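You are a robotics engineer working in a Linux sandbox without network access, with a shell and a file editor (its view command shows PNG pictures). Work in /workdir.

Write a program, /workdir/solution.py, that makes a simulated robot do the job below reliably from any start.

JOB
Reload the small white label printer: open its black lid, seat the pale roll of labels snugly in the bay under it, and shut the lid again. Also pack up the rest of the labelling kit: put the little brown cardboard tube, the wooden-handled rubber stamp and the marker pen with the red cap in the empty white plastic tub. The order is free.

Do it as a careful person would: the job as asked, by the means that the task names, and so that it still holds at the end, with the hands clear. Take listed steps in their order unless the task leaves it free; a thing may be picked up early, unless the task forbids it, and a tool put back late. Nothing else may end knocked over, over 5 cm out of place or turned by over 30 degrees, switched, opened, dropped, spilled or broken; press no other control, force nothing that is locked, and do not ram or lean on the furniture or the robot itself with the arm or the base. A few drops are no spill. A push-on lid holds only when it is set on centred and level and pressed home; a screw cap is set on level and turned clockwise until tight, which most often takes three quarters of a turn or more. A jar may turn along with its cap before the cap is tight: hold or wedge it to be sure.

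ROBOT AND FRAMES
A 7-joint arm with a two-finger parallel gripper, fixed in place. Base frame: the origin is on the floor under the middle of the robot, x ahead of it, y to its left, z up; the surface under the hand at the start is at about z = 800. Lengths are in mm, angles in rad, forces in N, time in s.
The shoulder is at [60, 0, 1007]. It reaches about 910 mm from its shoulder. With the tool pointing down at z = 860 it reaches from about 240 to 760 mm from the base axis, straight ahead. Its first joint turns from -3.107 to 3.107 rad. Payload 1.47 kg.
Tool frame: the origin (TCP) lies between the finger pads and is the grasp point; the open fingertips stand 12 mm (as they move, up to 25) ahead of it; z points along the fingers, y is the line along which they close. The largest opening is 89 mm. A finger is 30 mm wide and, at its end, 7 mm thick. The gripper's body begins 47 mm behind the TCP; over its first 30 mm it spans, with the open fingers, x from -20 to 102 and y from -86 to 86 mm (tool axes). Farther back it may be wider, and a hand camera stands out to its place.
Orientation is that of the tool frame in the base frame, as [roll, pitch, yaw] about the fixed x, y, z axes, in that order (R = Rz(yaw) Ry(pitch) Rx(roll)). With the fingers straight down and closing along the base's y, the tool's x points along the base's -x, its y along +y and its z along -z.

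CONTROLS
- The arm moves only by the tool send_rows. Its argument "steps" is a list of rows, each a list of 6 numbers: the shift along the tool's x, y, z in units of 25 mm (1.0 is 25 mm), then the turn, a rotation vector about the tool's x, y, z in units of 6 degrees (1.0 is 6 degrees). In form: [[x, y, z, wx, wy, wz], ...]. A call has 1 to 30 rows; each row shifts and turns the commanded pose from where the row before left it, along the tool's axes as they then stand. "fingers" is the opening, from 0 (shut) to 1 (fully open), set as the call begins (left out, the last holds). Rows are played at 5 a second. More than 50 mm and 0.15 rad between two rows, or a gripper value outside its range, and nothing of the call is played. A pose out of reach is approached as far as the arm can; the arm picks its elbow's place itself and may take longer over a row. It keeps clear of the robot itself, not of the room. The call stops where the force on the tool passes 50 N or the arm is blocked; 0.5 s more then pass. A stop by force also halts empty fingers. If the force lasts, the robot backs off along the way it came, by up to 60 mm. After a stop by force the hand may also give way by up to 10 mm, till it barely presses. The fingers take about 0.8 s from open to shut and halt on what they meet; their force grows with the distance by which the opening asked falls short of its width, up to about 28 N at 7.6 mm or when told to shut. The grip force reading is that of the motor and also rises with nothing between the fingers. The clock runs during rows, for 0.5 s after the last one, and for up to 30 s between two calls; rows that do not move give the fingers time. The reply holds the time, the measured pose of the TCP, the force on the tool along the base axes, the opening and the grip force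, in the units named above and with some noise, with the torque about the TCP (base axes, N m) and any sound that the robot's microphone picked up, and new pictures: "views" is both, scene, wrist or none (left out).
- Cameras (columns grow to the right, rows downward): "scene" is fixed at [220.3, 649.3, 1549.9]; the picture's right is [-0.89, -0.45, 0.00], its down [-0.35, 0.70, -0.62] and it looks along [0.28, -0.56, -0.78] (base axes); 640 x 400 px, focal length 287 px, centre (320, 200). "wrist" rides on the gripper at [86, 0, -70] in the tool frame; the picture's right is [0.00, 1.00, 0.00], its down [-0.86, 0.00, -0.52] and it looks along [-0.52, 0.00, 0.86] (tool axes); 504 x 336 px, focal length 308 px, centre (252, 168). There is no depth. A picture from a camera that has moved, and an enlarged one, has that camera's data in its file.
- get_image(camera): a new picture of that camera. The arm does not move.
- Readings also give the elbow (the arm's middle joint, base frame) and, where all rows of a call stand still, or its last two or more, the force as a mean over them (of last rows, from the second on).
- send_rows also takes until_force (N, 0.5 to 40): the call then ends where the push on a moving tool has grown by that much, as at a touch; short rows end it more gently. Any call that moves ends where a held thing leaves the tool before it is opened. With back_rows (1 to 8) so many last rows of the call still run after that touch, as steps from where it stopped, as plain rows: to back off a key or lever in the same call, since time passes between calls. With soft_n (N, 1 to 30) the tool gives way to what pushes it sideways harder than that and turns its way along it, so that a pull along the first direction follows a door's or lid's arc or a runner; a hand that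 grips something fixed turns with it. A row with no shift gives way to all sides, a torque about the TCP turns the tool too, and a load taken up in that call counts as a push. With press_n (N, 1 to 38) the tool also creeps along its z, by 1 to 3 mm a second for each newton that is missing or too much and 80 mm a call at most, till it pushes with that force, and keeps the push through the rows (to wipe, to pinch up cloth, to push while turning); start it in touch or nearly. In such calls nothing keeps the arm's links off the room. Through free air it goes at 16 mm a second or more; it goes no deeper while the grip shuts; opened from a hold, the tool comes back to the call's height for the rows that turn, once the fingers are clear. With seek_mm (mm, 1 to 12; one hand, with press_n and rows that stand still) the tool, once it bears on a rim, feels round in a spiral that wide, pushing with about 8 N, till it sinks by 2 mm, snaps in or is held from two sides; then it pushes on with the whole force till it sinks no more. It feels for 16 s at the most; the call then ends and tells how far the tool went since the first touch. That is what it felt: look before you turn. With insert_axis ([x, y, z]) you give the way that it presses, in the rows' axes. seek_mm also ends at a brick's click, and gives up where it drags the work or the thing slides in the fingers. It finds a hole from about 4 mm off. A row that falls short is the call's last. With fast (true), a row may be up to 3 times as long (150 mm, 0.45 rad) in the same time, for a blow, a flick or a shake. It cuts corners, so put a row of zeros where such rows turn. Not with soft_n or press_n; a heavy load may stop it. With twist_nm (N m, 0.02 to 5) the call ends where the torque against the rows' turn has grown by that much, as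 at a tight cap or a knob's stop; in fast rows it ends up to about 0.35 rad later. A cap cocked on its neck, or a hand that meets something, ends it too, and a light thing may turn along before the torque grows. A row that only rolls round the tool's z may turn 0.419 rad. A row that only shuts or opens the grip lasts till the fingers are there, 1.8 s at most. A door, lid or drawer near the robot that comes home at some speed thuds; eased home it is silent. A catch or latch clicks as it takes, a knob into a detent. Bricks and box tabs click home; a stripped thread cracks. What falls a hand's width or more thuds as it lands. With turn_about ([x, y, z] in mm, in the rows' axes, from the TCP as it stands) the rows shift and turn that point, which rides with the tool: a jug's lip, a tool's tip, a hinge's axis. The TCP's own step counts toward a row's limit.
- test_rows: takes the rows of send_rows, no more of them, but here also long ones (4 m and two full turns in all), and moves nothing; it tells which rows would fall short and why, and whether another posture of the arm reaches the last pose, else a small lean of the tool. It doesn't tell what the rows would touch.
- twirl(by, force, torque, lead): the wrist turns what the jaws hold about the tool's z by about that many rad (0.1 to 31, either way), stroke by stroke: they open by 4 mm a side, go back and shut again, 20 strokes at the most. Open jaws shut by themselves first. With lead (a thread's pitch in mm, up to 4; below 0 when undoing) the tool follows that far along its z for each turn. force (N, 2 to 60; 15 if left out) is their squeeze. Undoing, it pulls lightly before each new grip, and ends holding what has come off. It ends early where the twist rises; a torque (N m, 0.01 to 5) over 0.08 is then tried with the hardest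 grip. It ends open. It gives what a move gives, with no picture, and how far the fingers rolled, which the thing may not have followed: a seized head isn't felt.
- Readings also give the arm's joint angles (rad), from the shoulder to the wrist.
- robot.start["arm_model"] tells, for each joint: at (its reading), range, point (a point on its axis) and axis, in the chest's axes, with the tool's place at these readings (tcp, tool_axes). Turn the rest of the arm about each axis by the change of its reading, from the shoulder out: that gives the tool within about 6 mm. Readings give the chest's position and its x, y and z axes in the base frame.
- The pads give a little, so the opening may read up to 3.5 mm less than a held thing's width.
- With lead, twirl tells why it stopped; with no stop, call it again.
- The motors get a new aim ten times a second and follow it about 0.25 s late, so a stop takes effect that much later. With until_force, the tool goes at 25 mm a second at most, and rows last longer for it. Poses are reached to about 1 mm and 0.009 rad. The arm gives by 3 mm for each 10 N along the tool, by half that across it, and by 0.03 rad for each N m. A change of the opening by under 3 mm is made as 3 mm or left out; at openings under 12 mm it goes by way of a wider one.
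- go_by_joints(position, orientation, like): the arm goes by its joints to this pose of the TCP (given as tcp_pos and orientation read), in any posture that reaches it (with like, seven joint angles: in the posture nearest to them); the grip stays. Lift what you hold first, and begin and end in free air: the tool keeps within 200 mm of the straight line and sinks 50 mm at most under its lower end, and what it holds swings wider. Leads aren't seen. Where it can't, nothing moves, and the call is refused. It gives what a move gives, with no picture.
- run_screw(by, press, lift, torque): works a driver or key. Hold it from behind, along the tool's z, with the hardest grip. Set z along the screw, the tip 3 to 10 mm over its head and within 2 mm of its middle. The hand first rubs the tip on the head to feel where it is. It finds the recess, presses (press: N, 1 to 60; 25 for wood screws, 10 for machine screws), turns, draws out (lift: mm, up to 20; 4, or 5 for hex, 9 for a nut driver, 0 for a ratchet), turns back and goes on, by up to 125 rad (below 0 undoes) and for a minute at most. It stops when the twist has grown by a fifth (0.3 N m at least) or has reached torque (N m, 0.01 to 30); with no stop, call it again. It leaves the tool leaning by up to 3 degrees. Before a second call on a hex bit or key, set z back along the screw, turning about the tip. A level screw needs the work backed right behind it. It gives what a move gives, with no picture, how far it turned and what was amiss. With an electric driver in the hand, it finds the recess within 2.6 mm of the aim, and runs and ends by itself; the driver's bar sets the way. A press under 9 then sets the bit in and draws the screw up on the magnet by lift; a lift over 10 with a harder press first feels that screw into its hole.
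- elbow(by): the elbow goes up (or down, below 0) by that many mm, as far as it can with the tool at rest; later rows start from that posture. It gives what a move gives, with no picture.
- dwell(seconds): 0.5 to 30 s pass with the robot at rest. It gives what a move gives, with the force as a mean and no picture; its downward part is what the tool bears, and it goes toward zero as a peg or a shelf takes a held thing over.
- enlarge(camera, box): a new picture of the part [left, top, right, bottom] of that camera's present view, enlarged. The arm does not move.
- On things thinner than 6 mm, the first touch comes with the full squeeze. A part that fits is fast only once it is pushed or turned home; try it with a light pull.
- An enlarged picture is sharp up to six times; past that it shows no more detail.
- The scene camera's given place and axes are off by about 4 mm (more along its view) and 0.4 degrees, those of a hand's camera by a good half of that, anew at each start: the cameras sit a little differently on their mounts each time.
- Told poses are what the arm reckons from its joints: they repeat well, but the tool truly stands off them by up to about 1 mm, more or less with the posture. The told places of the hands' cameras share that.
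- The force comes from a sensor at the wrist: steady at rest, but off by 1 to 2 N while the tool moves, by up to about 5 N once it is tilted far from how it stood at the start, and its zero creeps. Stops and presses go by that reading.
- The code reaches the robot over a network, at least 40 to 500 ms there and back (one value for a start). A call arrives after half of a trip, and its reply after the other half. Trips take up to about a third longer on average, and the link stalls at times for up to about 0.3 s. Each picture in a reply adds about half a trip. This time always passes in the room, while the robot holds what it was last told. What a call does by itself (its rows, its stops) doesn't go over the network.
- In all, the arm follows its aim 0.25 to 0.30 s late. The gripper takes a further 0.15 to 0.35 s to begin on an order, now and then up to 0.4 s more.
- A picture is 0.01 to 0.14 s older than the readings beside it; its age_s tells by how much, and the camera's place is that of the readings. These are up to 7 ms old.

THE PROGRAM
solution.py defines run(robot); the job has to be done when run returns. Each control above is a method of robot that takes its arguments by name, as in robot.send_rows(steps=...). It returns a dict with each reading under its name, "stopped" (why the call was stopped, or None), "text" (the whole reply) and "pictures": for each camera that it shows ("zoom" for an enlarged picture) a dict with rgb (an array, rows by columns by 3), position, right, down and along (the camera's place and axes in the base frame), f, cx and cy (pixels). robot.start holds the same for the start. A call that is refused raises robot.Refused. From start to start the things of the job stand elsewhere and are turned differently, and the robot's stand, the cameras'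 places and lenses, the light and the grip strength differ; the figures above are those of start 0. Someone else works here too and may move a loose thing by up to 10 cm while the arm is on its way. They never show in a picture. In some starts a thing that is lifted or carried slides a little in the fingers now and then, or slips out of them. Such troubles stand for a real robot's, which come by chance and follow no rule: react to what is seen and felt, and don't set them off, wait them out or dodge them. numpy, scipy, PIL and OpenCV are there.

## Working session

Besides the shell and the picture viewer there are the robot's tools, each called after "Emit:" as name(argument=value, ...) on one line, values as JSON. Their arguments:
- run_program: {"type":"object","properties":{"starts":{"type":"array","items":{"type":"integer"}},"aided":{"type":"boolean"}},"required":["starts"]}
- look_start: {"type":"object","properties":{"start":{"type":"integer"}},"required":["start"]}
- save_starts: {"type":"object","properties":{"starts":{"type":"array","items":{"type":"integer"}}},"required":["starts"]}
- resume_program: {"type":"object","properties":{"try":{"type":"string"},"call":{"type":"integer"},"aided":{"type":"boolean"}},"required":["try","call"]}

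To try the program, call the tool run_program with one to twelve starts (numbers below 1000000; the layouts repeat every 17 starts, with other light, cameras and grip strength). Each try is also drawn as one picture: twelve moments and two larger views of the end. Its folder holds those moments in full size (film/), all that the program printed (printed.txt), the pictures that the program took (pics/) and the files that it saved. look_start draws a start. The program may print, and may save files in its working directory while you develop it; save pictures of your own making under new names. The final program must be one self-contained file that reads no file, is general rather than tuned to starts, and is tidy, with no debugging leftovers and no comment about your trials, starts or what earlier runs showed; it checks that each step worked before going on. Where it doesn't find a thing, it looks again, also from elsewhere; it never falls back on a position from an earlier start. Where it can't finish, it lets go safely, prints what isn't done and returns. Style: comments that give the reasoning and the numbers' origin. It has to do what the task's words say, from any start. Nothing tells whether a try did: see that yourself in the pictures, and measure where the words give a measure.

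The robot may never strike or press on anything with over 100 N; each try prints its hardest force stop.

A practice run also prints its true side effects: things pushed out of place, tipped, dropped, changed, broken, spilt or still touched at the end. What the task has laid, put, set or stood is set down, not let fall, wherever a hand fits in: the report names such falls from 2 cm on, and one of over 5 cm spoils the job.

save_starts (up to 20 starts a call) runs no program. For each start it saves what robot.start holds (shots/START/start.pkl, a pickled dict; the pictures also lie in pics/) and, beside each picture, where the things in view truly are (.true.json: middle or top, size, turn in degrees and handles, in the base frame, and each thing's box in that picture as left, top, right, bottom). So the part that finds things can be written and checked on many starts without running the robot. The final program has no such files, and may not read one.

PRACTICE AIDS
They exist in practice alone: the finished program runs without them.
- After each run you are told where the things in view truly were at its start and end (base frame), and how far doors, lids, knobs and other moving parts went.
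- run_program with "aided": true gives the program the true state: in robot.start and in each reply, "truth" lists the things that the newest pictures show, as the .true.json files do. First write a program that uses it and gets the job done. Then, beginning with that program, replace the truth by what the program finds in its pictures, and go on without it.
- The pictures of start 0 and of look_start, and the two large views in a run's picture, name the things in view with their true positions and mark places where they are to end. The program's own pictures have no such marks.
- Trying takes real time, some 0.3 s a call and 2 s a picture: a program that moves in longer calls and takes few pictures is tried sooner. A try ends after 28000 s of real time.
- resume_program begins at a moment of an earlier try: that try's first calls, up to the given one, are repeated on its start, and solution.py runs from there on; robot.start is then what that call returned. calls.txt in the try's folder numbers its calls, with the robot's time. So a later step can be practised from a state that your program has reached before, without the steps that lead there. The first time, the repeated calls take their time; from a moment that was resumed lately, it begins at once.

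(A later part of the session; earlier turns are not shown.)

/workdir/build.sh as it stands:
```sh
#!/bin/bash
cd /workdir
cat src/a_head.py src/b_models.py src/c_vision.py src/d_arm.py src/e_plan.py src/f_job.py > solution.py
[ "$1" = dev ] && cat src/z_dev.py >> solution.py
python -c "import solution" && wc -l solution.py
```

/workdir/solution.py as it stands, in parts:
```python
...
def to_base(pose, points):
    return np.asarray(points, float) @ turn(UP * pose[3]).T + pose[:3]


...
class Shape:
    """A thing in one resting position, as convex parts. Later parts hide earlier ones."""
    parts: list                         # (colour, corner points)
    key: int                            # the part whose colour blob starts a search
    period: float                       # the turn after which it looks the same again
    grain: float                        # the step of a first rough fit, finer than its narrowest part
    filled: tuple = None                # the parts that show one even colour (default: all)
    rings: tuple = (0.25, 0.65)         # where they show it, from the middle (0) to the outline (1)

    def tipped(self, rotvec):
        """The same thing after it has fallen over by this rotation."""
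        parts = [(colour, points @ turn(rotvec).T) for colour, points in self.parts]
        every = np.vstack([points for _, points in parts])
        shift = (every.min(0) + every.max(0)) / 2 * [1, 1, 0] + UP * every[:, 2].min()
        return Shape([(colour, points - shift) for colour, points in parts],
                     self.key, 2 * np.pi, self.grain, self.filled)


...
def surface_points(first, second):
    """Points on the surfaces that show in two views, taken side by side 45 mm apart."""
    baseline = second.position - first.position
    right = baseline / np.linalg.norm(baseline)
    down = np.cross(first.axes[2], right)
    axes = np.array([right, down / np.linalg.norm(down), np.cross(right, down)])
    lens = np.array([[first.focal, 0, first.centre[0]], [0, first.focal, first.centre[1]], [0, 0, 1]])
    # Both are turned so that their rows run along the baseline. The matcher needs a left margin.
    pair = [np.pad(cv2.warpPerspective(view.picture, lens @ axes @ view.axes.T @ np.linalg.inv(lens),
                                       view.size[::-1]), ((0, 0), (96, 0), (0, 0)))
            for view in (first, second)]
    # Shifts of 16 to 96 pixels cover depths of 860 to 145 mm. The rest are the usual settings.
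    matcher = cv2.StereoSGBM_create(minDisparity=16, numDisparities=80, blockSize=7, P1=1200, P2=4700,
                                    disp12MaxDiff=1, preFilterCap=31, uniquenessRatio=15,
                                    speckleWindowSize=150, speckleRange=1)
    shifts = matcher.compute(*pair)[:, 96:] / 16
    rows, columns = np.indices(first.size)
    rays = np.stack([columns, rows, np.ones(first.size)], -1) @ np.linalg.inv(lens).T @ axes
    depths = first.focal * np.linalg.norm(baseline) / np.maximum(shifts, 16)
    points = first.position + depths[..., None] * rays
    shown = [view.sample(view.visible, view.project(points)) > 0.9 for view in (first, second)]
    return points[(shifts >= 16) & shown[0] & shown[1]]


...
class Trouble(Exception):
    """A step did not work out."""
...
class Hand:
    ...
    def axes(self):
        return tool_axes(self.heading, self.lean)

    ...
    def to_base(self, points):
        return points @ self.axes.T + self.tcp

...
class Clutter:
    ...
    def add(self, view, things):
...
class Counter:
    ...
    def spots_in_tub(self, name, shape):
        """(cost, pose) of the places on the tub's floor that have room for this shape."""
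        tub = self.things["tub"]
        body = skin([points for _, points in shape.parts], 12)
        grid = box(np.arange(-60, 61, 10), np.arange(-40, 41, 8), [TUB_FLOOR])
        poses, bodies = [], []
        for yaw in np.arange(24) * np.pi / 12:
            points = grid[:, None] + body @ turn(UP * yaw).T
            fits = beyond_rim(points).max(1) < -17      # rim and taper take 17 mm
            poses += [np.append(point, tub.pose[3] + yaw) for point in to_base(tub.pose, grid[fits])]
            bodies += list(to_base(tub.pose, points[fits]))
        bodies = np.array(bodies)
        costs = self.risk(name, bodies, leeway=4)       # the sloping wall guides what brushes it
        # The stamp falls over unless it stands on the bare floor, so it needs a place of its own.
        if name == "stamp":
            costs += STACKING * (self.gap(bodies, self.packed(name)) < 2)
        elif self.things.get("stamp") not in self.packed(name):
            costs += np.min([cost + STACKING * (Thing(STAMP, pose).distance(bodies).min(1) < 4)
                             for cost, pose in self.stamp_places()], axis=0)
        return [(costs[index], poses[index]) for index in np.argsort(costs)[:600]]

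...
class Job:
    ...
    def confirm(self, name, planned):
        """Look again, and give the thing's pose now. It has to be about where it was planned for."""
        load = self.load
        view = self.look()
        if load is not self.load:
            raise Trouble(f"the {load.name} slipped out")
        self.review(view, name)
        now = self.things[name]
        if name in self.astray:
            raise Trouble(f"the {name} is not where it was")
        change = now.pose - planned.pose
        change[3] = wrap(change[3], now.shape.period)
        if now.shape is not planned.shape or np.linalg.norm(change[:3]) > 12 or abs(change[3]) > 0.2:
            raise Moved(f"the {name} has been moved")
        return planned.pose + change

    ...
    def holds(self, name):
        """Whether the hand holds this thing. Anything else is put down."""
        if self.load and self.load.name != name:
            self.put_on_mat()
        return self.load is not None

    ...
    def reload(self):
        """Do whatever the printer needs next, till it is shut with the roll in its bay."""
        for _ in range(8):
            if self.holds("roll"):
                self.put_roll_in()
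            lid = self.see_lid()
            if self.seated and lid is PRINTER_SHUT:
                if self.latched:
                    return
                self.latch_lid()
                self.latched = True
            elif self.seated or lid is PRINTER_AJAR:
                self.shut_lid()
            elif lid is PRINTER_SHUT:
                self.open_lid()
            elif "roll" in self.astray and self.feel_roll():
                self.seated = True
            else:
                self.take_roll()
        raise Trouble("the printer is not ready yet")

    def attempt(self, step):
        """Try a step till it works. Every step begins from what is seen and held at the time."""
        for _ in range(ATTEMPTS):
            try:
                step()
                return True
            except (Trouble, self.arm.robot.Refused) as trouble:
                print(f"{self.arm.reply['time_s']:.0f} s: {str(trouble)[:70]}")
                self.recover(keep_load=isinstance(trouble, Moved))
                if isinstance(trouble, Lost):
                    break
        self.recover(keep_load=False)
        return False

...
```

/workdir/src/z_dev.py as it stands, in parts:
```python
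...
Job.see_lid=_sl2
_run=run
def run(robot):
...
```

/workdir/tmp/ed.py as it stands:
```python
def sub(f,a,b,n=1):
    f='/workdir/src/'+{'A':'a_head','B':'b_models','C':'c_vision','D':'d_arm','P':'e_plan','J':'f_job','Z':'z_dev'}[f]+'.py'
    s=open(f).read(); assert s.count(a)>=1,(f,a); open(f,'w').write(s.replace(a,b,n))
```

```bash
cd /workdir/tmp && python - <<'E'
from ed import sub
sub('B','# the step of a first rough fit, finer than its narrowest part','# the step of a rough fit, finer than its narrowest part')
sub('C','''    lens = np.array([[first.focal, 0, first.centre[0]], [0, first.focal, first.centre[1]], [0, 0, 1]])
    # Both are turned so that their rows run along the baseline. The matcher needs a left margin.
    pair = [np.pad(cv2.warpPerspective(view.picture, lens @ axes @ view.axes.T @ np.linalg.inv(lens),
                                       view.size[::-1]), ((0, 0), (96, 0), (0, 0)))
            for view in (first, second)]
    # Shifts of 16 to 96 pixels cover depths of 860 to 145 mm. The rest are the usual settings.
    matcher = cv2.StereoSGBM_create(minDisparity=16, numDisparities=80, blockSize=7, P1=1200, P2=4700,
                                    disp12MaxDiff=1, preFilterCap=31, uniquenessRatio=15,
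                                    speckleWindowSize=150, speckleRange=1)
''','''    lens = np.diag([first.focal, first.focal, 1.0])
    lens[:2, 2] = first.centre
    # Both are turned so that their rows run along the baseline. The matcher needs a left margin.
    pair = []
    for view in (first, second):
        warp = lens @ axes @ view.axes.T @ np.linalg.inv(lens)
        turned = cv2.warpPerspective(view.picture, warp, view.size[::-1])
        pair.append(np.pad(turned, ((0, 0), (96, 0), (0, 0))))
    # Shifts of 16 to 96 pixels cover depths of 860 to 145 mm. The rest are the usual settings.
    matcher = cv2.StereoSGBM_create(minDisparity=16, numDisparities=80, blockSize=7,
                                    P1=1200, P2=4700, disp12MaxDiff=1, preFilterCap=31,
                                    uniquenessRatio=15, speckleWindowSize=150, speckleRange=1)
''')
sub('P','''            poses += [np.append(point, tub.pose[3] + yaw) for point in to_base(tub.pose, grid[fits])]''','''            poses += [np.append(spot, tub.pose[3] + yaw) for spot in to_base(tub.pose, grid[fits])]''')
sub('J','''"""Look again, and give the thing's pose now. It has to be about where it was planned for."""''','''"""Look again, and give the thing's pose now. It has to be about as it was planned for."""''')
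sub('J','''        if now.shape is not planned.shape or np.linalg.norm(change[:3]) > 12 or abs(change[3]) > 0.2:
''','''        # A plan keeps about 10 mm of room round the hand, and holds for no larger change.
        if now.shape is not planned.shape or np.hypot(*change[:2]) > 12 or abs(change[3]) > 0.2:
''')
sub('J','''    def attempt(self, step):''','''    # Dealing with trouble

    def attempt(self, step):''')
sub('J','''                print(f"{self.arm.reply['time_s']:.0f} s: {str(trouble)[:70]}")
                self.recover''','''                print(f"Trouble: {trouble}")
                self.recover''')
sub('J','''                print(f"{self.arm.reply['time_s']:.0f} s: {str(trouble)[:70]}")
''','''                print(f"Trouble in getting clear: {trouble}")
''')
sub('J','''        raise Trouble("the printer is not ready yet")''','''        raise Trouble("the printer's lid does not stay as it is put")''')
sub('J','''        for _ in range(8):
            if self.holds("roll"):''','''        for _ in range(8):              # six rounds, if all goes well
            if self.holds("roll"):''')
E
cd .. && ./build.sh && awk 'length>100{print FILENAME":"FNR": "$0}' solution.py; python - <<'E'
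import ast,re
s=open('/workdir/solution.py').read(); t=ast.parse(s)
names=set()
for n in ast.walk(t):
    if isinstance(n,(ast.FunctionDef,ast.ClassDef)): names.add(n.name)
    elif isinstance(n,ast.Name) and isinstance(n.ctx,ast.Store): names.add(n.id)
    elif isinstance(n,ast.alias): names.add(n.asname or n.name)
    elif isinstance(n,ast.Attribute) and isinstance(n.ctx,ast.Store): names.add(n.attr)
print([n for n in names if len(re.findall(r'\b'+n+r'\b',s))<2])
E
sed -i 's/^_run=run/import builtins as _b\ndef print(*a,**k): _b.print(*(a if "file" in k else [str(x)[:100] for x in a]),**k); "file" in k or _log("PRINT",*a)\n_run=run/' src/z_dev.py; ./build.sh dev
```

```text
1515 solution.py
[]
1613 solution.py
```

Emit:
run_program(starts=[102,104,106,108,112,113,115,103])

```text
start 102: the program crashed; ended at 119 s after 58 calls; force stops 0; side effects: marker is still touched; picture: runs/029_start102/film.png
truly, at the start (base frame, mm): label roll lid middle [436.0, -33.0, 876.0], turned to -0.0 degrees (shut 0.0, open 105.0); label roll middle [321.0, 138.0, 824.0], turned -111.0 degrees; spent roll core middle [541.0, -10.0, 806.0], turned 85.0 degrees; empty white tub middle [691.0, -128.0, 830.0], turned 86.0 degrees; rubber stamp middle [528.0, 367.0, 839.0], turned 121.0 degrees; marker pen middle [422.0, 123.0, 809.0], turned 88.0 degrees; water mister middle [425.0, 640.0, 912.0], turned 86.0 degrees; avocado middle [671.0, 353.0, 835.0], turned -11.0 degrees; lime middle [675.0, 234.0, 831.0], turned 97.0 degrees; label printer middle [386.0, -29.0, 836.0], turned -94.0 degrees; lime middle [667.0, 182.0, 828.0], turned -146.0 degrees; avocado middle [677.0, 432.0, 833.0], turned 10.0 degrees
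truly, at the end (base frame, mm): label roll lid middle [436.0, -33.0, 876.0], turned to -0.0 degrees (shut 0.0, open 105.0); label roll middle [321.0, 138.0, 824.0], turned -111.0 degrees; spent roll core middle [541.0, -10.0, 806.0], turned 85.0 degrees; empty white tub middle [691.0, -128.0, 830.0], turned 86.0 degrees; rubber stamp middle [528.0, 367.0, 839.0], turned 121.0 degrees; marker pen middle [692.0, -145.0, 922.0], turned -64.0 degrees; avocado middle [649.0, -238.0, 955.0], turned 87.0 degrees; dark cucumber middle [791.0, -137.0, 897.0], turned 178.0 degrees; dark cucumber middle [786.0, -86.0, 885.0], turned 146.0 degrees; dark cucumber middle [788.0, -156.0, 843.0], turned 87.0 degrees; avocado middle [611.0, -254.0, 921.0], turned 109.0 degrees; avocado middle [656.0, -274.0, 916.0], turned 88.0 degrees; dark cucumber middle [832.0, -172.0, 942.0], turned 175.0 degrees; dark cucumber middle [832.0, -172.0, 906.0], turned -178.0 degrees; dark cucumber middle [807.0, -75.0, 856.0], turned 67.0 degrees; dark cucumber middle [829.0, -204.0, 917.0], turned -179.0 degrees
truly, parts that move: label roll lid turns from 0 (shut) to 105 (open) degrees: -0 at the start, -0 to -0 on the way, -0 at the end; water mister trigger turns from 0 (shut) to 20 (open) degrees: -0 at the start, -0 to -0 on the way, -0 at the end
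Traceback (most recent call last):
  File "solution.py", line 1571, in run
    try: _run(robot)
         ~~~~^^^^^^^
  File "solution.py", line 1512, in run
    job.attempt(step)
    ~~~~~~~~~~~^^^^^^
  File "solution.py", line 1484, in attempt
    step()
    ~~~~^^
  File "solution.py", line 1312, in pack
    self.arm.move(hand.shifted(self.confirm("tub", tub)[:3] - tub.pose[:3] + UP * 65))
                               ~~~~~~~~~~~~^^^^^^^^^^^^
  File "solution.py", line 1202, in confirm
    view = self.look()
  File "solution.py", line 1538, in _look2
    _log(f'LOOK {len(_LOG)-1} mat {v.mat.round(2)}', self.load and (self.load.name,_TRUTH.get(_NAME[self.load.name])) and 'in hand '+str(self.arm.hand.to_tool(np.array(_TRUTH[_NAME[self.load.name]]['centre'])).round(1)) or '')
                                                                                                                                                                        ~~~~~~^^^^^^^^^^^^^^^^^^^^^^^
KeyError: 'marker pen'

start 104: the program crashed; ended at 119 s after 60 calls; force stops 0; side effects: marker is still touched; picture: runs/029_start104/film.png
truly, at the start (base frame, mm): label roll lid middle [475.0, -25.0, 876.0], turned to -0.0 degrees (shut 0.0, open 105.0); label roll middle [591.0, 136.0, 824.0], turned -57.0 degrees; spent roll core middle [768.0, 27.0, 806.0], turned 24.0 degrees; empty white tub middle [725.0, -133.0, 830.0], turned 83.0 degrees; rubber stamp middle [496.0, 180.0, 839.0], turned -5.0 degrees; marker pen middle [519.0, 249.0, 809.0], turned -1.0 degrees; label printer middle [426.0, -20.0, 836.0], turned -97.0 degrees; avocado middle [549.0, -315.0, 953.0], turned 115.0 degrees; avocado middle [587.0, -271.0, 942.0], turned -144.0 degrees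; lettuce middle [391.0, -392.0, 920.0], turned 83.0 degrees; avocado middle [627.0, -275.0, 977.0], turned 74.0 degrees
truly, at the end (base frame, mm): label roll lid middle [475.0, -25.0, 876.0], turned to -0.0 degrees (shut 0.0, open 105.0); label roll middle [591.0, 136.0, 824.0], turned -57.0 degrees; spent roll core middle [768.0, 27.0, 806.0], turned 24.0 degrees; empty white tub middle [725.0, -133.0, 830.0], turned 83.0 degrees; marker pen middle [724.0, -119.0, 922.0], turned 113.0 degrees; dark cucumber middle [825.0, -147.0, 897.0], turned 176.0 degrees; dark cucumber middle [822.0, -96.0, 885.0], turned 143.0 degrees; avocado middle [678.0, -241.0, 955.0], turned 84.0 degrees; dark cucumber middle [821.0, -166.0, 843.0], turned 84.0 degrees; dark cucumber middle [844.0, -86.0, 856.0], turned 64.0 degrees; dark cucumber middle [863.0, -184.0, 942.0], turned 172.0 degrees; dark cucumber middle [864.0, -184.0, 906.0], turned 180.0 degrees; avocado middle [640.0, -255.0, 921.0], turned 106.0 degrees; dark cucumber middle [859.0, -216.0, 917.0], turned 178.0 degrees; dark cucumber middle [864.0, -205.0, 880.0], turned 83.0 degrees; dark heirloom tomato middle [811.0, -273.0, 964.0], turned 91.0 degrees
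truly, parts that move: label roll lid turns from 0 (shut) to 105 (open) degrees: -0 at the start, -0 to -0 on the way, -0 at the end; water mister trigger turns from 0 (shut) to 20 (open) degrees: -0 at the start, -0 to -0 on the way, -0 at the end
Traceback (most recent call last):
  File "solution.py", line 1571, in run
    try: _run(robot)
         ~~~~^^^^^^^
  File "solution.py", line 1512, in run
    job.attempt(step)
    ~~~~~~~~~~~^^^^^^
  File "solution.py", line 1484, in attempt
    step()
    ~~~~^^
  File "solution.py", line 1312, in pack
    self.arm.move(hand.shifted(self.confirm("tub", tub)[:3] - tub.pose[:3] + UP * 65))
                               ~~~~~~~~~~~~^^^^^^^^^^^^
  File "solution.py", line 1202, in confirm
    view = self.look()
  File "solution.py", line 1538, in _look2
    _log(f'LOOK {len(_LOG)-1} mat {v.mat.round(2)}', self.load and (self.load.name,_TRUTH.get(_NAME[self.load.name])) and 'in hand '+str(self.arm.hand.to_tool(np.array(_TRUTH[_NAME[self.load.name]]['centre'])).round(1)) or '')
                                                                                                                                                                        ~~~~~~^^^^^^^^^^^^^^^^^^^^^^^
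KeyError: 'marker pen'

start 106: the program crashed; ended at 127 s after 58 calls; force stops 0; side effects: marker is still touched; picture: runs/029_start106/film.png
truly, at the start (base frame, mm): label roll lid middle [525.0, 95.0, 876.0], turned to -0.0 degrees (shut 0.0, open 105.0); label roll middle [485.0, 183.0, 824.0], turned 170.0 degrees; spent roll core middle [622.0, 171.0, 806.0], turned 38.0 degrees; empty white tub middle [787.0, 21.0, 830.0], turned 91.0 degrees; rubber stamp middle [400.0, 191.0, 839.0], turned -178.0 degrees; marker pen middle [434.0, 347.0, 809.0], turned 22.0 degrees
truly, at the end (base frame, mm): label roll lid middle [525.0, 95.0, 876.0], turned to -0.0 degrees (shut 0.0, open 105.0); label roll middle [485.0, 183.0, 824.0], turned 170.0 degrees; spent roll core middle [622.0, 171.0, 806.0], turned 38.0 degrees; empty white tub middle [787.0, 21.0, 830.0], turned 91.0 degrees; rubber stamp middle [400.0, 191.0, 839.0], turned -178.0 degrees; marker pen middle [788.0, 16.0, 925.0], turned -59.0 degrees; dark cucumber middle [888.0, 20.0, 897.0], turned -177.0 degrees; dark cucumber middle [878.0, 70.0, 885.0], turned 150.0 degrees; avocado middle [755.0, -92.0, 955.0], turned 92.0 degrees; dark cucumber middle [886.0, 1.0, 843.0], turned 92.0 degrees; dark cucumber middle [931.0, -12.0, 942.0], turned 179.0 degrees; dark cucumber middle [899.0, 83.0, 856.0], turned 72.0 degrees; avocado middle [718.0, -111.0, 921.0], turned 113.0 degrees; dark cucumber middle [932.0, -12.0, 906.0], turned -173.0 degrees; avocado middle [747.0, -143.0, 958.0], turned 82.0 degrees; avocado middle [709.0, -133.0, 977.0], turned 81.0 degrees
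truly, parts that move: label roll lid turns from 0 (shut) to 105 (open) degrees: -0 at the start, -0 to -0 on the way, -0 at the end
Traceback (most recent call last):
  File "solution.py", line 1571, in run
    try: _run(robot)
         ~~~~^^^^^^^
  File "solution.py", line 1512, in run
    job.attempt(step)
    ~~~~~~~~~~~^^^^^^
  File "solution.py", line 1484, in attempt
    step()
    ~~~~^^
  File "solution.py", line 1312, in pack
    self.arm.move(hand.shifted(self.confirm("tub", tub)[:3] - tub.pose[:3] + UP * 65))
                               ~~~~~~~~~~~~^^^^^^^^^^^^
  File "solution.py", line 1202, in confirm
    view = self.look()
  File "solution.py", line 1538, in _look2
    _log(f'LOOK {len(_LOG)-1} mat {v.mat.round(2)}', self.load and (self.load.name,_TRUTH.get(_NAME[self.load.name])) and 'in hand '+str(self.arm.hand.to_tool(np.array(_TRUTH[_NAME[self.load.name]]['centre'])).round(1)) or '')
                                                                                                                                                                        ~~~~~~^^^^^^^^^^^^^^^^^^^^^^^
KeyError: 'marker pen'

start 108: the program crashed; ended at 116 s after 59 calls; force stops 0; side effects: marker is still touched; picture: runs/029_start108/film.png
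truly, at the start (base frame, mm): label roll lid middle [458.0, 125.0, 876.0], turned to -0.0 degrees (shut 0.0, open 105.0); label roll middle [330.0, 291.0, 824.0], turned -62.0 degrees; spent roll core middle [519.0, 289.0, 806.0], turned -108.0 degrees; empty white tub middle [727.0, 78.0, 830.0], turned 97.0 degrees; rubber stamp middle [271.0, 420.0, 839.0], turned 163.0 degrees; marker pen middle [488.0, 364.0, 809.0], turned 16.0 degrees; label printer middle [410.0, 119.0, 836.0], turned -83.0 degrees; avocado middle [624.0, -88.0, 942.0], turned -131.0 degrees; avocado middle [665.0, -83.0, 977.0], turned 87.0 degrees; avocado middle [598.0, -140.0, 953.0], turned 129.0 degrees; avocado middle [707.0, -38.0, 955.0], turned 98.0 degrees; avocado middle [672.0, -61.0, 921.0], turned 119.0 degrees; avocado middle [704.0, -89.0, 958.0], turned 88.0 degrees; avocado middle [660.0, -147.0, 955.0], turned 108.0 degrees; avocado middle [627.0, -141.0, 905.0], turned -71.0 degrees; lime middle [665.0, 323.0, 829.0], turned 180.0 degrees
truly, at the end (base frame, mm): label roll lid middle [458.0, 125.0, 876.0], turned to -0.0 degrees (shut 0.0, open 105.0); label roll middle [330.0, 291.0, 824.0], turned -62.0 degrees; spent roll core middle [519.0, 289.0, 806.0], turned -108.0 degrees; empty white tub middle [727.0, 78.0, 830.0], turned 97.0 degrees; rubber stamp middle [271.0, 420.0, 839.0], turned 163.0 degrees; marker pen middle [724.0, 77.0, 922.0], turned -53.0 degrees; dark cucumber middle [828.0, 88.0, 897.0], turned -171.0 degrees; dark cucumber middle [813.0, 137.0, 885.0], turned 156.0 degrees; avocado middle [707.0, -38.0, 955.0], turned 98.0 degrees; dark cucumber middle [827.0, 68.0, 843.0], turned 98.0 degrees; avocado middle [672.0, -61.0, 921.0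], turned 119.0 degrees; dark cucumber middle [873.0, 60.0, 942.0], turned -175.0 degrees; dark cucumber middle [832.0, 152.0, 856.0], turned 78.0 degrees; dark cucumber middle [874.0, 61.0, 906.0], turned -167.0 degrees; avocado middle [704.0, -89.0, 958.0], turned 88.0 degrees; avocado middle [665.0, -83.0, 977.0], turned 87.0 degrees
truly, parts that move: label roll lid turns from 0 (shut) to 105 (open) degrees: -0 at the start, -0 to -0 on the way, -0 at the end
Traceback (most recent call last):
  File "solution.py", line 1571, in run
    try: _run(robot)
         ~~~~^^^^^^^
  File "solution.py", line 1512, in run
    job.attempt(step)
    ~~~~~~~~~~~^^^^^^
  File "solution.py", line 1484, in attempt
    step()
    ~~~~^^
  File "solution.py", line 1312, in pack
    self.arm.move(hand.shifted(self.confirm("tub", tub)[:3] - tub.pose[:3] + UP * 65))
                               ~~~~~~~~~~~~^^^^^^^^^^^^
  File "solution.py", line 1202, in confirm
    view = self.look()
  File "solution.py", line 1538, in _look2
    _log(f'LOOK {len(_LOG)-1} mat {v.mat.round(2)}', self.load and (self.load.name,_TRUTH.get(_NAME[self.load.name])) and 'in hand '+str(self.arm.hand.to_tool(np.array(_TRUTH[_NAME[self.load.name]]['centre'])).round(1)) or '')
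                                                                                                                                                                        ~~~~~~^^^^^^^^^^^^^^^^^^^^^^^
KeyError: 'marker pen'

start 112: the program crashed; ended at 115 s after 58 calls; force stops 0; side effects: marker is still touched; picture: runs/029_start112/film.png
truly, at the start (base frame, mm): label roll lid middle [501.0, 76.0, 876.0], turned to -0.0 degrees (shut 0.0, open 105.0); label roll middle [359.0, 310.0, 824.0], turned 25.0 degrees; label roll bay top [505.0, 76.0, 814.0], turned -90.0 degrees; spent roll core middle [522.0, -10.0, 806.0], turned -18.0 degrees; empty white tub middle [762.0, -2.0, 830.0], turned 90.0 degrees; rubber stamp middle [541.0, 244.0, 839.0], turned -137.0 degrees; marker pen middle [498.0, 413.0, 809.0], turned 55.0 degrees; avocado middle [610.0, -204.0, 953.0], turned 122.0 degrees; label printer middle [452.0, 76.0, 836.0], turned -90.0 degrees; avocado middle [641.0, -155.0, 942.0], turned -138.0 degrees; avocado middle [682.0, -155.0, 977.0], turned 80.0 degrees; lettuce middle [461.0, -298.0, 920.0], turned 90.0 degrees; avocado middle [670.0, -218.0, 955.0], turned 101.0 degrees; avocado middle [692.0, -134.0, 921.0], turned 113.0 degrees; avocado middle [638.0, -208.0, 905.0], turned -78.0 degrees; avocado middle [729.0, -115.0, 955.0], turned 91.0 degrees
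truly, at the end (base frame, mm): label roll lid middle [501.0, 76.0, 876.0], turned to -0.0 degrees (shut 0.0, open 105.0); label roll middle [359.0, 310.0, 824.0], turned 25.0 degrees; label roll bay top [505.0, 76.0, 814.0], turned -90.0 degrees; spent roll core middle [522.0, -10.0, 806.0], turned -18.0 degrees; empty white tub middle [762.0, -2.0, 830.0], turned 90.0 degrees; rubber stamp middle [541.0, 244.0, 839.0], turned -137.0 degrees; marker pen middle [766.0, -5.0, 924.0], turned -60.0 degrees; dark cucumber middle [864.0, -4.0, 897.0], turned -178.0 degrees; dark cucumber middle [855.0, 46.0, 885.0], turned 150.0 degrees; avocado middle [729.0, -115.0, 955.0], turned 91.0 degrees; dark cucumber middle [861.0, -24.0, 843.0], turned 91.0 degrees; dark cucumber middle [906.0, -37.0, 942.0], turned 179.0 degrees; dark cucumber middle [875.0, 59.0, 856.0], turned 71.0 degrees; dark cucumber middle [907.0, -36.0, 906.0], turned -174.0 degrees; dark cucumber middle [906.0, -68.0, 917.0], turned -175.0 degrees; dark heirloom tomato middle [865.0, -131.0, 964.0], turned 98.0 degrees
truly, parts that move: label roll lid turns from 0 (shut) to 105 (open) degrees: -0 at the start, -0 to -0 on the way, -0 at the end
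Traceback (most recent call last):
  File "solution.py", line 1571, in run
    try: _run(robot)
         ~~~~^^^^^^^
  File "solution.py", line 1512, in run
    job.attempt(step)
    ~~~~~~~~~~~^^^^^^
  File "solution.py", line 1484, in attempt
    step()
    ~~~~^^
  File "solution.py", line 1312, in pack
    self.arm.move(hand.shifted(self.confirm("tub", tub)[:3] - tub.pose[:3] + UP * 65))
                               ~~~~~~~~~~~~^^^^^^^^^^^^
  File "solution.py", line 1202, in confirm
    view = self.look()
  File "solution.py", line 1538, in _look2
    _log(f'LOOK {len(_LOG)-1} mat {v.mat.round(2)}', self.load and (self.load.name,_TRUTH.get(_NAME[self.load.name])) and 'in hand '+str(self.arm.hand.to_tool(np.array(_TRUTH[_NAME[self.load.name]]['centre'])).round(1)) or '')
                                                                                                                                                                        ~~~~~~^^^^^^^^^^^^^^^^^^^^^^^
KeyError: 'marker pen'

start 113: the program crashed; ended at 115 s after 59 calls; force stops 0; side effects: marker is still touched; picture: runs/029_start113/film.png
truly, at the start (base frame, mm): label roll lid middle [506.0, 82.0, 876.0], turned to -0.0 degrees (shut 0.0, open 105.0); label roll middle [497.0, 173.0, 824.0], turned -14.0 degrees; spent roll core middle [527.0, 285.0, 806.0], turned 102.0 degrees; empty white tub middle [673.0, 63.0, 830.0], turned -117.0 degrees; rubber stamp middle [367.0, 479.0, 839.0], turned 120.0 degrees; marker pen middle [496.0, 546.0, 809.0], turned 89.0 degrees
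truly, at the end (base frame, mm): label roll lid middle [506.0, 82.0, 876.0], turned to -0.0 degrees (shut 0.0, open 105.0); label roll middle [497.0, 173.0, 824.0], turned -14.0 degrees; label roll bay top [510.0, 82.0, 814.0], turned -89.0 degrees; spent roll core middle [527.0, 285.0, 806.0], turned 102.0 degrees; empty white tub middle [673.0, 63.0, 830.0], turned -117.0 degrees; rubber stamp middle [367.0, 479.0, 839.0], turned 120.0 degrees; marker pen middle [683.0, 61.0, 921.0], turned 49.0 degrees; dark cucumber middle [575.0, 70.0, 818.0], turned -107.0 degrees; avocado middle [692.0, -145.0, 977.0], turned 81.0 degrees; dark cucumber middle [870.0, 9.0, 897.0], turned -177.0 degrees; avocado middle [651.0, -146.0, 942.0], turned -137.0 degrees; dark cucumber middle [880.0, 73.0, 856.0], turned 72.0 degrees; dark cucumber middle [868.0, -10.0, 843.0], turned 92.0 degrees; lime middle [731.0, 259.0, 829.0], turned 174.0 degrees; dark cucumber middle [913.0, -22.0, 942.0], turned 180.0 degrees; dark cucumber middle [914.0, -22.0, 906.0], turned -173.0 degrees
truly, parts that move: label roll lid turns from 0 (shut) to 105 (open) degrees: -0 at the start, -0 to -0 on the way, -0 at the end
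Traceback (most recent call last):
  File "solution.py", line 1571, in run
    try: _run(robot)
         ~~~~^^^^^^^
  File "solution.py", line 1512, in run
    job.attempt(step)
    ~~~~~~~~~~~^^^^^^
  File "solution.py", line 1484, in attempt
    step()
    ~~~~^^
  File "solution.py", line 1312, in pack
    self.arm.move(hand.shifted(self.confirm("tub", tub)[:3] - tub.pose[:3] + UP * 65))
                               ~~~~~~~~~~~~^^^^^^^^^^^^
  File "solution.py", line 1202, in confirm
    view = self.look()
  File "solution.py", line 1538, in _look2
    _log(f'LOOK {len(_LOG)-1} mat {v.mat.round(2)}', self.load and (self.load.name,_TRUTH.get(_NAME[self.load.name])) and 'in hand '+str(self.arm.hand.to_tool(np.array(_TRUTH[_NAME[self.load.name]]['centre'])).round(1)) or '')
                                                                                                                                                                        ~~~~~~^^^^^^^^^^^^^^^^^^^^^^^
KeyError: 'marker pen'

start 115: the program crashed; ended at 115 s after 58 calls; force stops 0; side effects: marker is still touched; picture: runs/029_start115/film.png
truly, at the start (base frame, mm): label roll lid middle [499.0, 7.0, 876.0], turned to -0.0 degrees (shut 0.0, open 105.0); label roll middle [493.0, 248.0, 824.0], turned 96.0 degrees; spent roll core middle [663.0, 75.0, 806.0], turned -57.0 degrees; empty white tub middle [762.0, -63.0, 830.0], turned 92.0 degrees; rubber stamp middle [451.0, 319.0, 839.0], turned 165.0 degrees; marker pen middle [401.0, 152.0, 809.0], turned -5.0 degrees; water mister middle [422.0, 675.0, 912.0], turned 92.0 degrees
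truly, at the end (base frame, mm): label roll lid middle [499.0, 7.0, 876.0], turned to -0.0 degrees (shut 0.0, open 105.0); label roll middle [493.0, 248.0, 824.0], turned 96.0 degrees; spent roll core middle [663.0, 75.0, 806.0], turned -57.0 degrees; empty white tub middle [762.0, -63.0, 830.0], turned 92.0 degrees; rubber stamp middle [451.0, 319.0, 839.0], turned 165.0 degrees; marker pen middle [763.0, -68.0, 923.0], turned -59.0 degrees; dark cucumber middle [863.0, -63.0, 897.0], turned -176.0 degrees; dark cucumber middle [852.0, -12.0, 885.0], turned 151.0 degrees; avocado middle [731.0, -177.0, 955.0], turned 93.0 degrees; dark cucumber middle [861.0, -82.0, 843.0], turned 93.0 degrees; dark cucumber middle [906.0, -94.0, 942.0], turned -180.0 degrees; dark cucumber middle [873.0, 1.0, 856.0], turned 73.0 degrees; avocado middle [695.0, -197.0, 921.0], turned 114.0 degrees; dark cucumber middle [907.0, -93.0, 906.0], turned -172.0 degrees; avocado middle [686.0, -218.0, 977.0], turned 82.0 degrees; cucumber tub middle [897.0, -56.0, 828.0], turned 93.0 degrees
truly, parts that move: label roll lid turns from 0 (shut) to 105 (open) degrees: -0 at the start, -0 to -0 on the way, -0 at the end; water mister trigger turns from 0 (shut) to 20 (open) degrees: -0 at the start, -0 to -0 on the way, -0 at the end
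Traceback (most recent call last):
  File "solution.py", line 1571, in run
    try: _run(robot)
         ~~~~^^^^^^^
  File "solution.py", line 1512, in run
    job.attempt(step)
    ~~~~~~~~~~~^^^^^^
  File "solution.py", line 1484, in attempt
    step()
    ~~~~^^
  File "solution.py", line 1312, in pack
    self.arm.move(hand.shifted(self.confirm("tub", tub)[:3] - tub.pose[:3] + UP * 65))
                               ~~~~~~~~~~~~^^^^^^^^^^^^
  File "solution.py", line 1202, in confirm
    view = self.look()
  File "solution.py", line 1538, in _look2
    _log(f'LOOK {len(_LOG)-1} mat {v.mat.round(2)}', self.load and (self.load.name,_TRUTH.get(_NAME[self.load.name])) and 'in hand '+str(self.arm.hand.to_tool(np.array(_TRUTH[_NAME[self.load.name]]['centre'])).round(1)) or '')
                                                                                                                                                                        ~~~~~~^^^^^^^^^^^^^^^^^^^^^^^
KeyError: 'marker pen'

start 103: the program crashed; ended at 100 s after 58 calls; force stops 0; side effects: marker is still touched; picture: runs/029_start103/film.png
truly, at the start (base frame, mm): label roll lid middle [457.0, 78.0, 876.0], turned to -0.0 degrees (shut 0.0, open 105.0); label roll middle [427.0, 195.0, 824.0], turned 135.0 degrees; spent roll core middle [541.0, 311.0, 806.0], turned -110.0 degrees; empty white tub middle [593.0, 44.0, 830.0], turned 101.0 degrees; rubber stamp middle [410.0, 449.0, 839.0], turned 165.0 degrees; marker pen middle [464.0, 557.0, 809.0], turned 11.0 degrees; water mister middle [393.0, 747.0, 912.0], turned 91.0 degrees
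truly, at the end (base frame, mm): label roll lid middle [457.0, 78.0, 876.0], turned to -0.0 degrees (shut 0.0, open 105.0); label roll middle [427.0, 195.0, 824.0], turned 135.0 degrees; spent roll core middle [541.0, 311.0, 806.0], turned -110.0 degrees; empty white tub middle [593.0, 44.0, 830.0], turned 101.0 degrees; rubber stamp middle [410.0, 449.0, 839.0], turned 165.0 degrees; marker pen middle [601.0, 44.0, 924.0], turned 86.0 degrees; avocado middle [600.0, -151.0, 942.0], turned -137.0 degrees; dark cucumber middle [693.0, 167.0, 817.0], turned 155.0 degrees; label printer middle [408.0, 77.0, 836.0], turned -89.0 degrees; dark cucumber middle [821.0, 2.0, 897.0], turned -177.0 degrees; avocado middle [569.0, -200.0, 953.0], turned 123.0 degrees; avocado middle [597.0, -205.0, 905.0], turned -77.0 degrees; dark cucumber middle [819.0, -17.0, 843.0], turned 92.0 degrees; deep enamel bowl middle [654.0, -196.0, 898.0], turned 91.0 degrees; dark cucumber middle [831.0, 65.0, 856.0], turned 72.0 degrees; avocado middle [629.0, -214.0, 955.0], turned 102.0 degrees
truly, parts that move: label roll lid turns from 0 (shut) to 105 (open) degrees: -0 at the start, -0 to -0 on the way, -0 at the end; water mister trigger turns from 0 (shut) to 20 (open) degrees: -0 at the start, -0 to -0 on the way, -0 at the end
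Traceback (most recent call last):
  File "solution.py", line 1571, in run
    try: _run(robot)
         ~~~~^^^^^^^
  File "solution.py", line 1512, in run
    job.attempt(step)
    ~~~~~~~~~~~^^^^^^
  File "solution.py", line 1484, in attempt
    step()
    ~~~~^^
  File "solution.py", line 1312, in pack
    self.arm.move(hand.shifted(self.confirm("tub", tub)[:3] - tub.pose[:3] + UP * 65))
                               ~~~~~~~~~~~~^^^^^^^^^^^^
  File "solution.py", line 1202, in confirm
    view = self.look()
  File "solution.py", line 1538, in _look2
    _log(f'LOOK {len(_LOG)-1} mat {v.mat.round(2)}', self.load and (self.load.name,_TRUTH.get(_NAME[self.load.name])) and 'in hand '+str(self.arm.hand.to_tool(np.array(_TRUTH[_NAME[self.load.name]]['centre'])).round(1)) or '')
                                                                                                                                                                        ~~~~~~^^^^^^^^^^^^^^^^^^^^^^^
KeyError: 'marker pen'
```

```bash
cd /workdir && cat build.sh && cat src/z_dev.py && ./build.sh && wc -l solution.py && python -c "import ast;ast.parse(open('solution.py').read())"
```

```text
#!/bin/bash
cd /workdir
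cat src/a_head.py src/b_models.py src/c_vision.py src/d_arm.py src/e_plan.py src/f_job.py > solution.py
[ "$1" = dev ] && cat src/z_dev.py >> solution.py
python -c "import solution" && wc -l solution.py


# ---- development hook
import pickle as _pk, time as _time
_NAME={'printer':'label printer','tub':'empty white tub','roll':'label roll','pen':'marker pen','stamp':'rubber stamp','tube':'spent roll core'}
np.set_printoptions(suppress=True)
_KNOWN={'stopped', 'text', 'time_s', 'tcp_pos', 'orientation', 'contact_force', 'wrist_torque', 'width', 'finger_force', 'joint angles', 'elbow', 'chest position', 'chest axes', 'pictures', 'arm_model','truth','mean force',"joints allow a turn about the tool's z of"}
_LOG=[]; _TRUTH={}; _F=None
def _log(*a): print(*a,file=_F); _F.flush()
_note=Arm.note
def _note2(self,reply):
    for t in reply.get('truth',[]) or []: _TRUTH[t['name']]=t
    r=_note(self,reply)
    _log(f"t{reply['time_s']:.1f} tcp{np.round(self.hand.tcp,1)} h{np.degrees(self.hand.heading):.0f} l{np.degrees(self.hand.lean[:2]).round()} F{reply['contact_force']} w{reply['width']} g{reply['finger_force']} q{np.round(reply['joint angles'],1)} {(reply['stopped'] or '')[:60]}", *[f'{k}={v}' for k,v in reply.items() if k not in _KNOWN])
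    return r
Arm.note=_note2
_look=Job.look
def _look2(self):
    v=_look(self)
    r=dict(self.arm.reply); r['pictures']={'wrist':r['pictures']['wrist']}
    _LOG.append(dict(reply=r,truth=dict(_TRUTH),mat=self.mat,offset=self.offset.copy(),held=self.load.solids if self.load else (),load=self.load and self.load.name,
        things={n:([i for i,s in enumerate(SHAPES[n]) if s is t.shape] or [0])[0:1]+list(t.pose) for n,t in self.things.items()}))
    _log(f'LOOK {len(_LOG)-1} mat {v.mat.round(2)}', self.load and (self.load.name,_TRUTH.get(_NAME[self.load.name])) and 'in hand '+str(self.arm.hand.to_tool(np.array(_TRUTH[_NAME[self.load.name]]['centre'])).round(1)) or '')
    return v
Job.look=_look2
def _report(self,name,new):
    t=_TRUTH.get(_NAME[name]); e=''
    if t:
        e=f"err {new.pose[0]-t['centre'][0]:.1f} {new.pose[1]-t['centre'][1]:.1f} {np.degrees(wrap(new.pose[3]-np.radians(t['yaw']+(90 if name=='printer' else 0)),new.shape.period)):.1f}"
    _log(f"   FIT {name} {[i for i,s in enumerate(SHAPES[name]) if s is new.shape]} {new.score:.2f} seen {new.seen:.2f} {new.pose.round(1)} {e}")
_accept=Job.accept
def _accept2(self,name,thing):
    if thing: _report(self,name,thing)
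    return _accept(self,name,thing)
Job.accept=_accept2
_recheck=Job.recheck
def _recheck2(self,view,name,exactly=True):
    old=self.things[name]; _recheck(self,view,name,exactly)
    if self.things[name] is not old: _report(self,name,self.things[name])
    if name in self.astray: _log('   ASTRAY',name)
Job.recheck=_recheck2
_sd=Job.set_down
def _sd2(self,hand,early):
    _log('SETDOWN',self.load.name,hand.tcp.round(1)); _sd(self,hand,early)
Job.set_down=_sd2
_sl=Job.see_lid
def _sl2(self):
    r=_sl(self); _report(self,'printer',self.things['printer']); return r
Job.see_lid=_sl2
import builtins as _b
def print(*a,**k): _b.print(*(a if "file" in k else [str(x)[:100] for x in a]),**k); "file" in k or _log("PRINT",*a)
_run=run
def run(robot):
    global _F
    _F=open('log.txt','w')
    try: _run(robot)
    finally:
        _pk.dump(_LOG,open('looks.pkl','wb'))
import os as _os
if _os.path.exists('/workdir/tmp/SURVEY_ONLY') or 'SURVEY_ONLY' in globals():
    def _run(robot):
        job=Job(robot)
        for step in (job.survey,job.calibrate,*[partial(job.inspect,n) for n in ('tub','pen','tube','stamp','roll')]): job.attempt(step)
        job.look()

if 'SETUP' in globals():
    _cal=Job.calibrate
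    def _topple(job,side):
        st=job.inspect('stamp'); d=ahead(st.pose[3]+side)
        if d@(np.array([450,300,800])-st.pose[:3])<0: d=-d
        h=Hand.with_tips(st.pose[:3]+UP*62-d*45,tool_axes(azimuth(st.pose)),0)
        job.travel(h.shifted(UP*60),0); job.arm.move(h); job.arm.move(h.shifted(d*75),step=10); job.arm.move(job.arm.hand.shifted(UP*100))
    def _on_end(job):
        job.inspect('roll')
        g=next(iter(job.counter.grip_costs('roll',list(grips((0,0,ROLL_RADIUS),10,2*ROLL_RADIUS,ACROSS,[STEEP-np.pi/2])))))
        job.take('roll',g); job.load.shape,job.load.grip=ROLL_ON_END,GRIPS[ROLL_ON_END][0]; job.put_on_mat()
    def _roll_at(job,own,yaw,drop=False):
        job.inspect('roll'); p=job.things['printer'].pose
        g=next(iter(job.counter.grip_costs('roll',list(grips((0,0,ROLL_RADIUS),0 if drop else 10,2*ROLL_RADIUS,ACROSS,[0.0])))))
        job.take('roll',g)
        h=min((g.hand(np.append(to_base(p,own),p[3]+yaw+k)) for k in (0,np.pi)),key=strain)
        job.travel(h.shifted(UP*60))
        if drop:
            job.arm.follow([h],step=3,until_force=3); job.arm.grip(70); job.feel_load(); job.arm.move(job.arm.hand.shifted(UP*80))
        else: job.set_down(h,25)
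    def _drop(job,dy,dx=0,yaw=0):
        job.see_lid(); job.open_lid(); job.see_lid()
        for _ in range(3):
            try: job.take_roll(); break
            except Trouble: job.back_off()
        p=job.things['printer'].pose
        h=job.over(p,BAY[0]-3+dx,BAY_RIM+55,ROLL_LENGTH).shifted(dy*ahead(p[3]+np.pi/2)); h=Hand(h.tcp,h.heading+yaw,h.lean)
        job.travel(h); job.arm.grip(70); job.feel_load()
    def _cal2(job):
        _cal(job); Job.calibrate=_cal
        exec(SETUP,{**globals(),'job':job}); _log('SETUP DONE'); print('setup done',job.arm.reply['time_s'])
    Job.calibrate=_cal2
    if 'NOKIT' in SETUP: KIT=()
1515 solution.py
1515 solution.py
```

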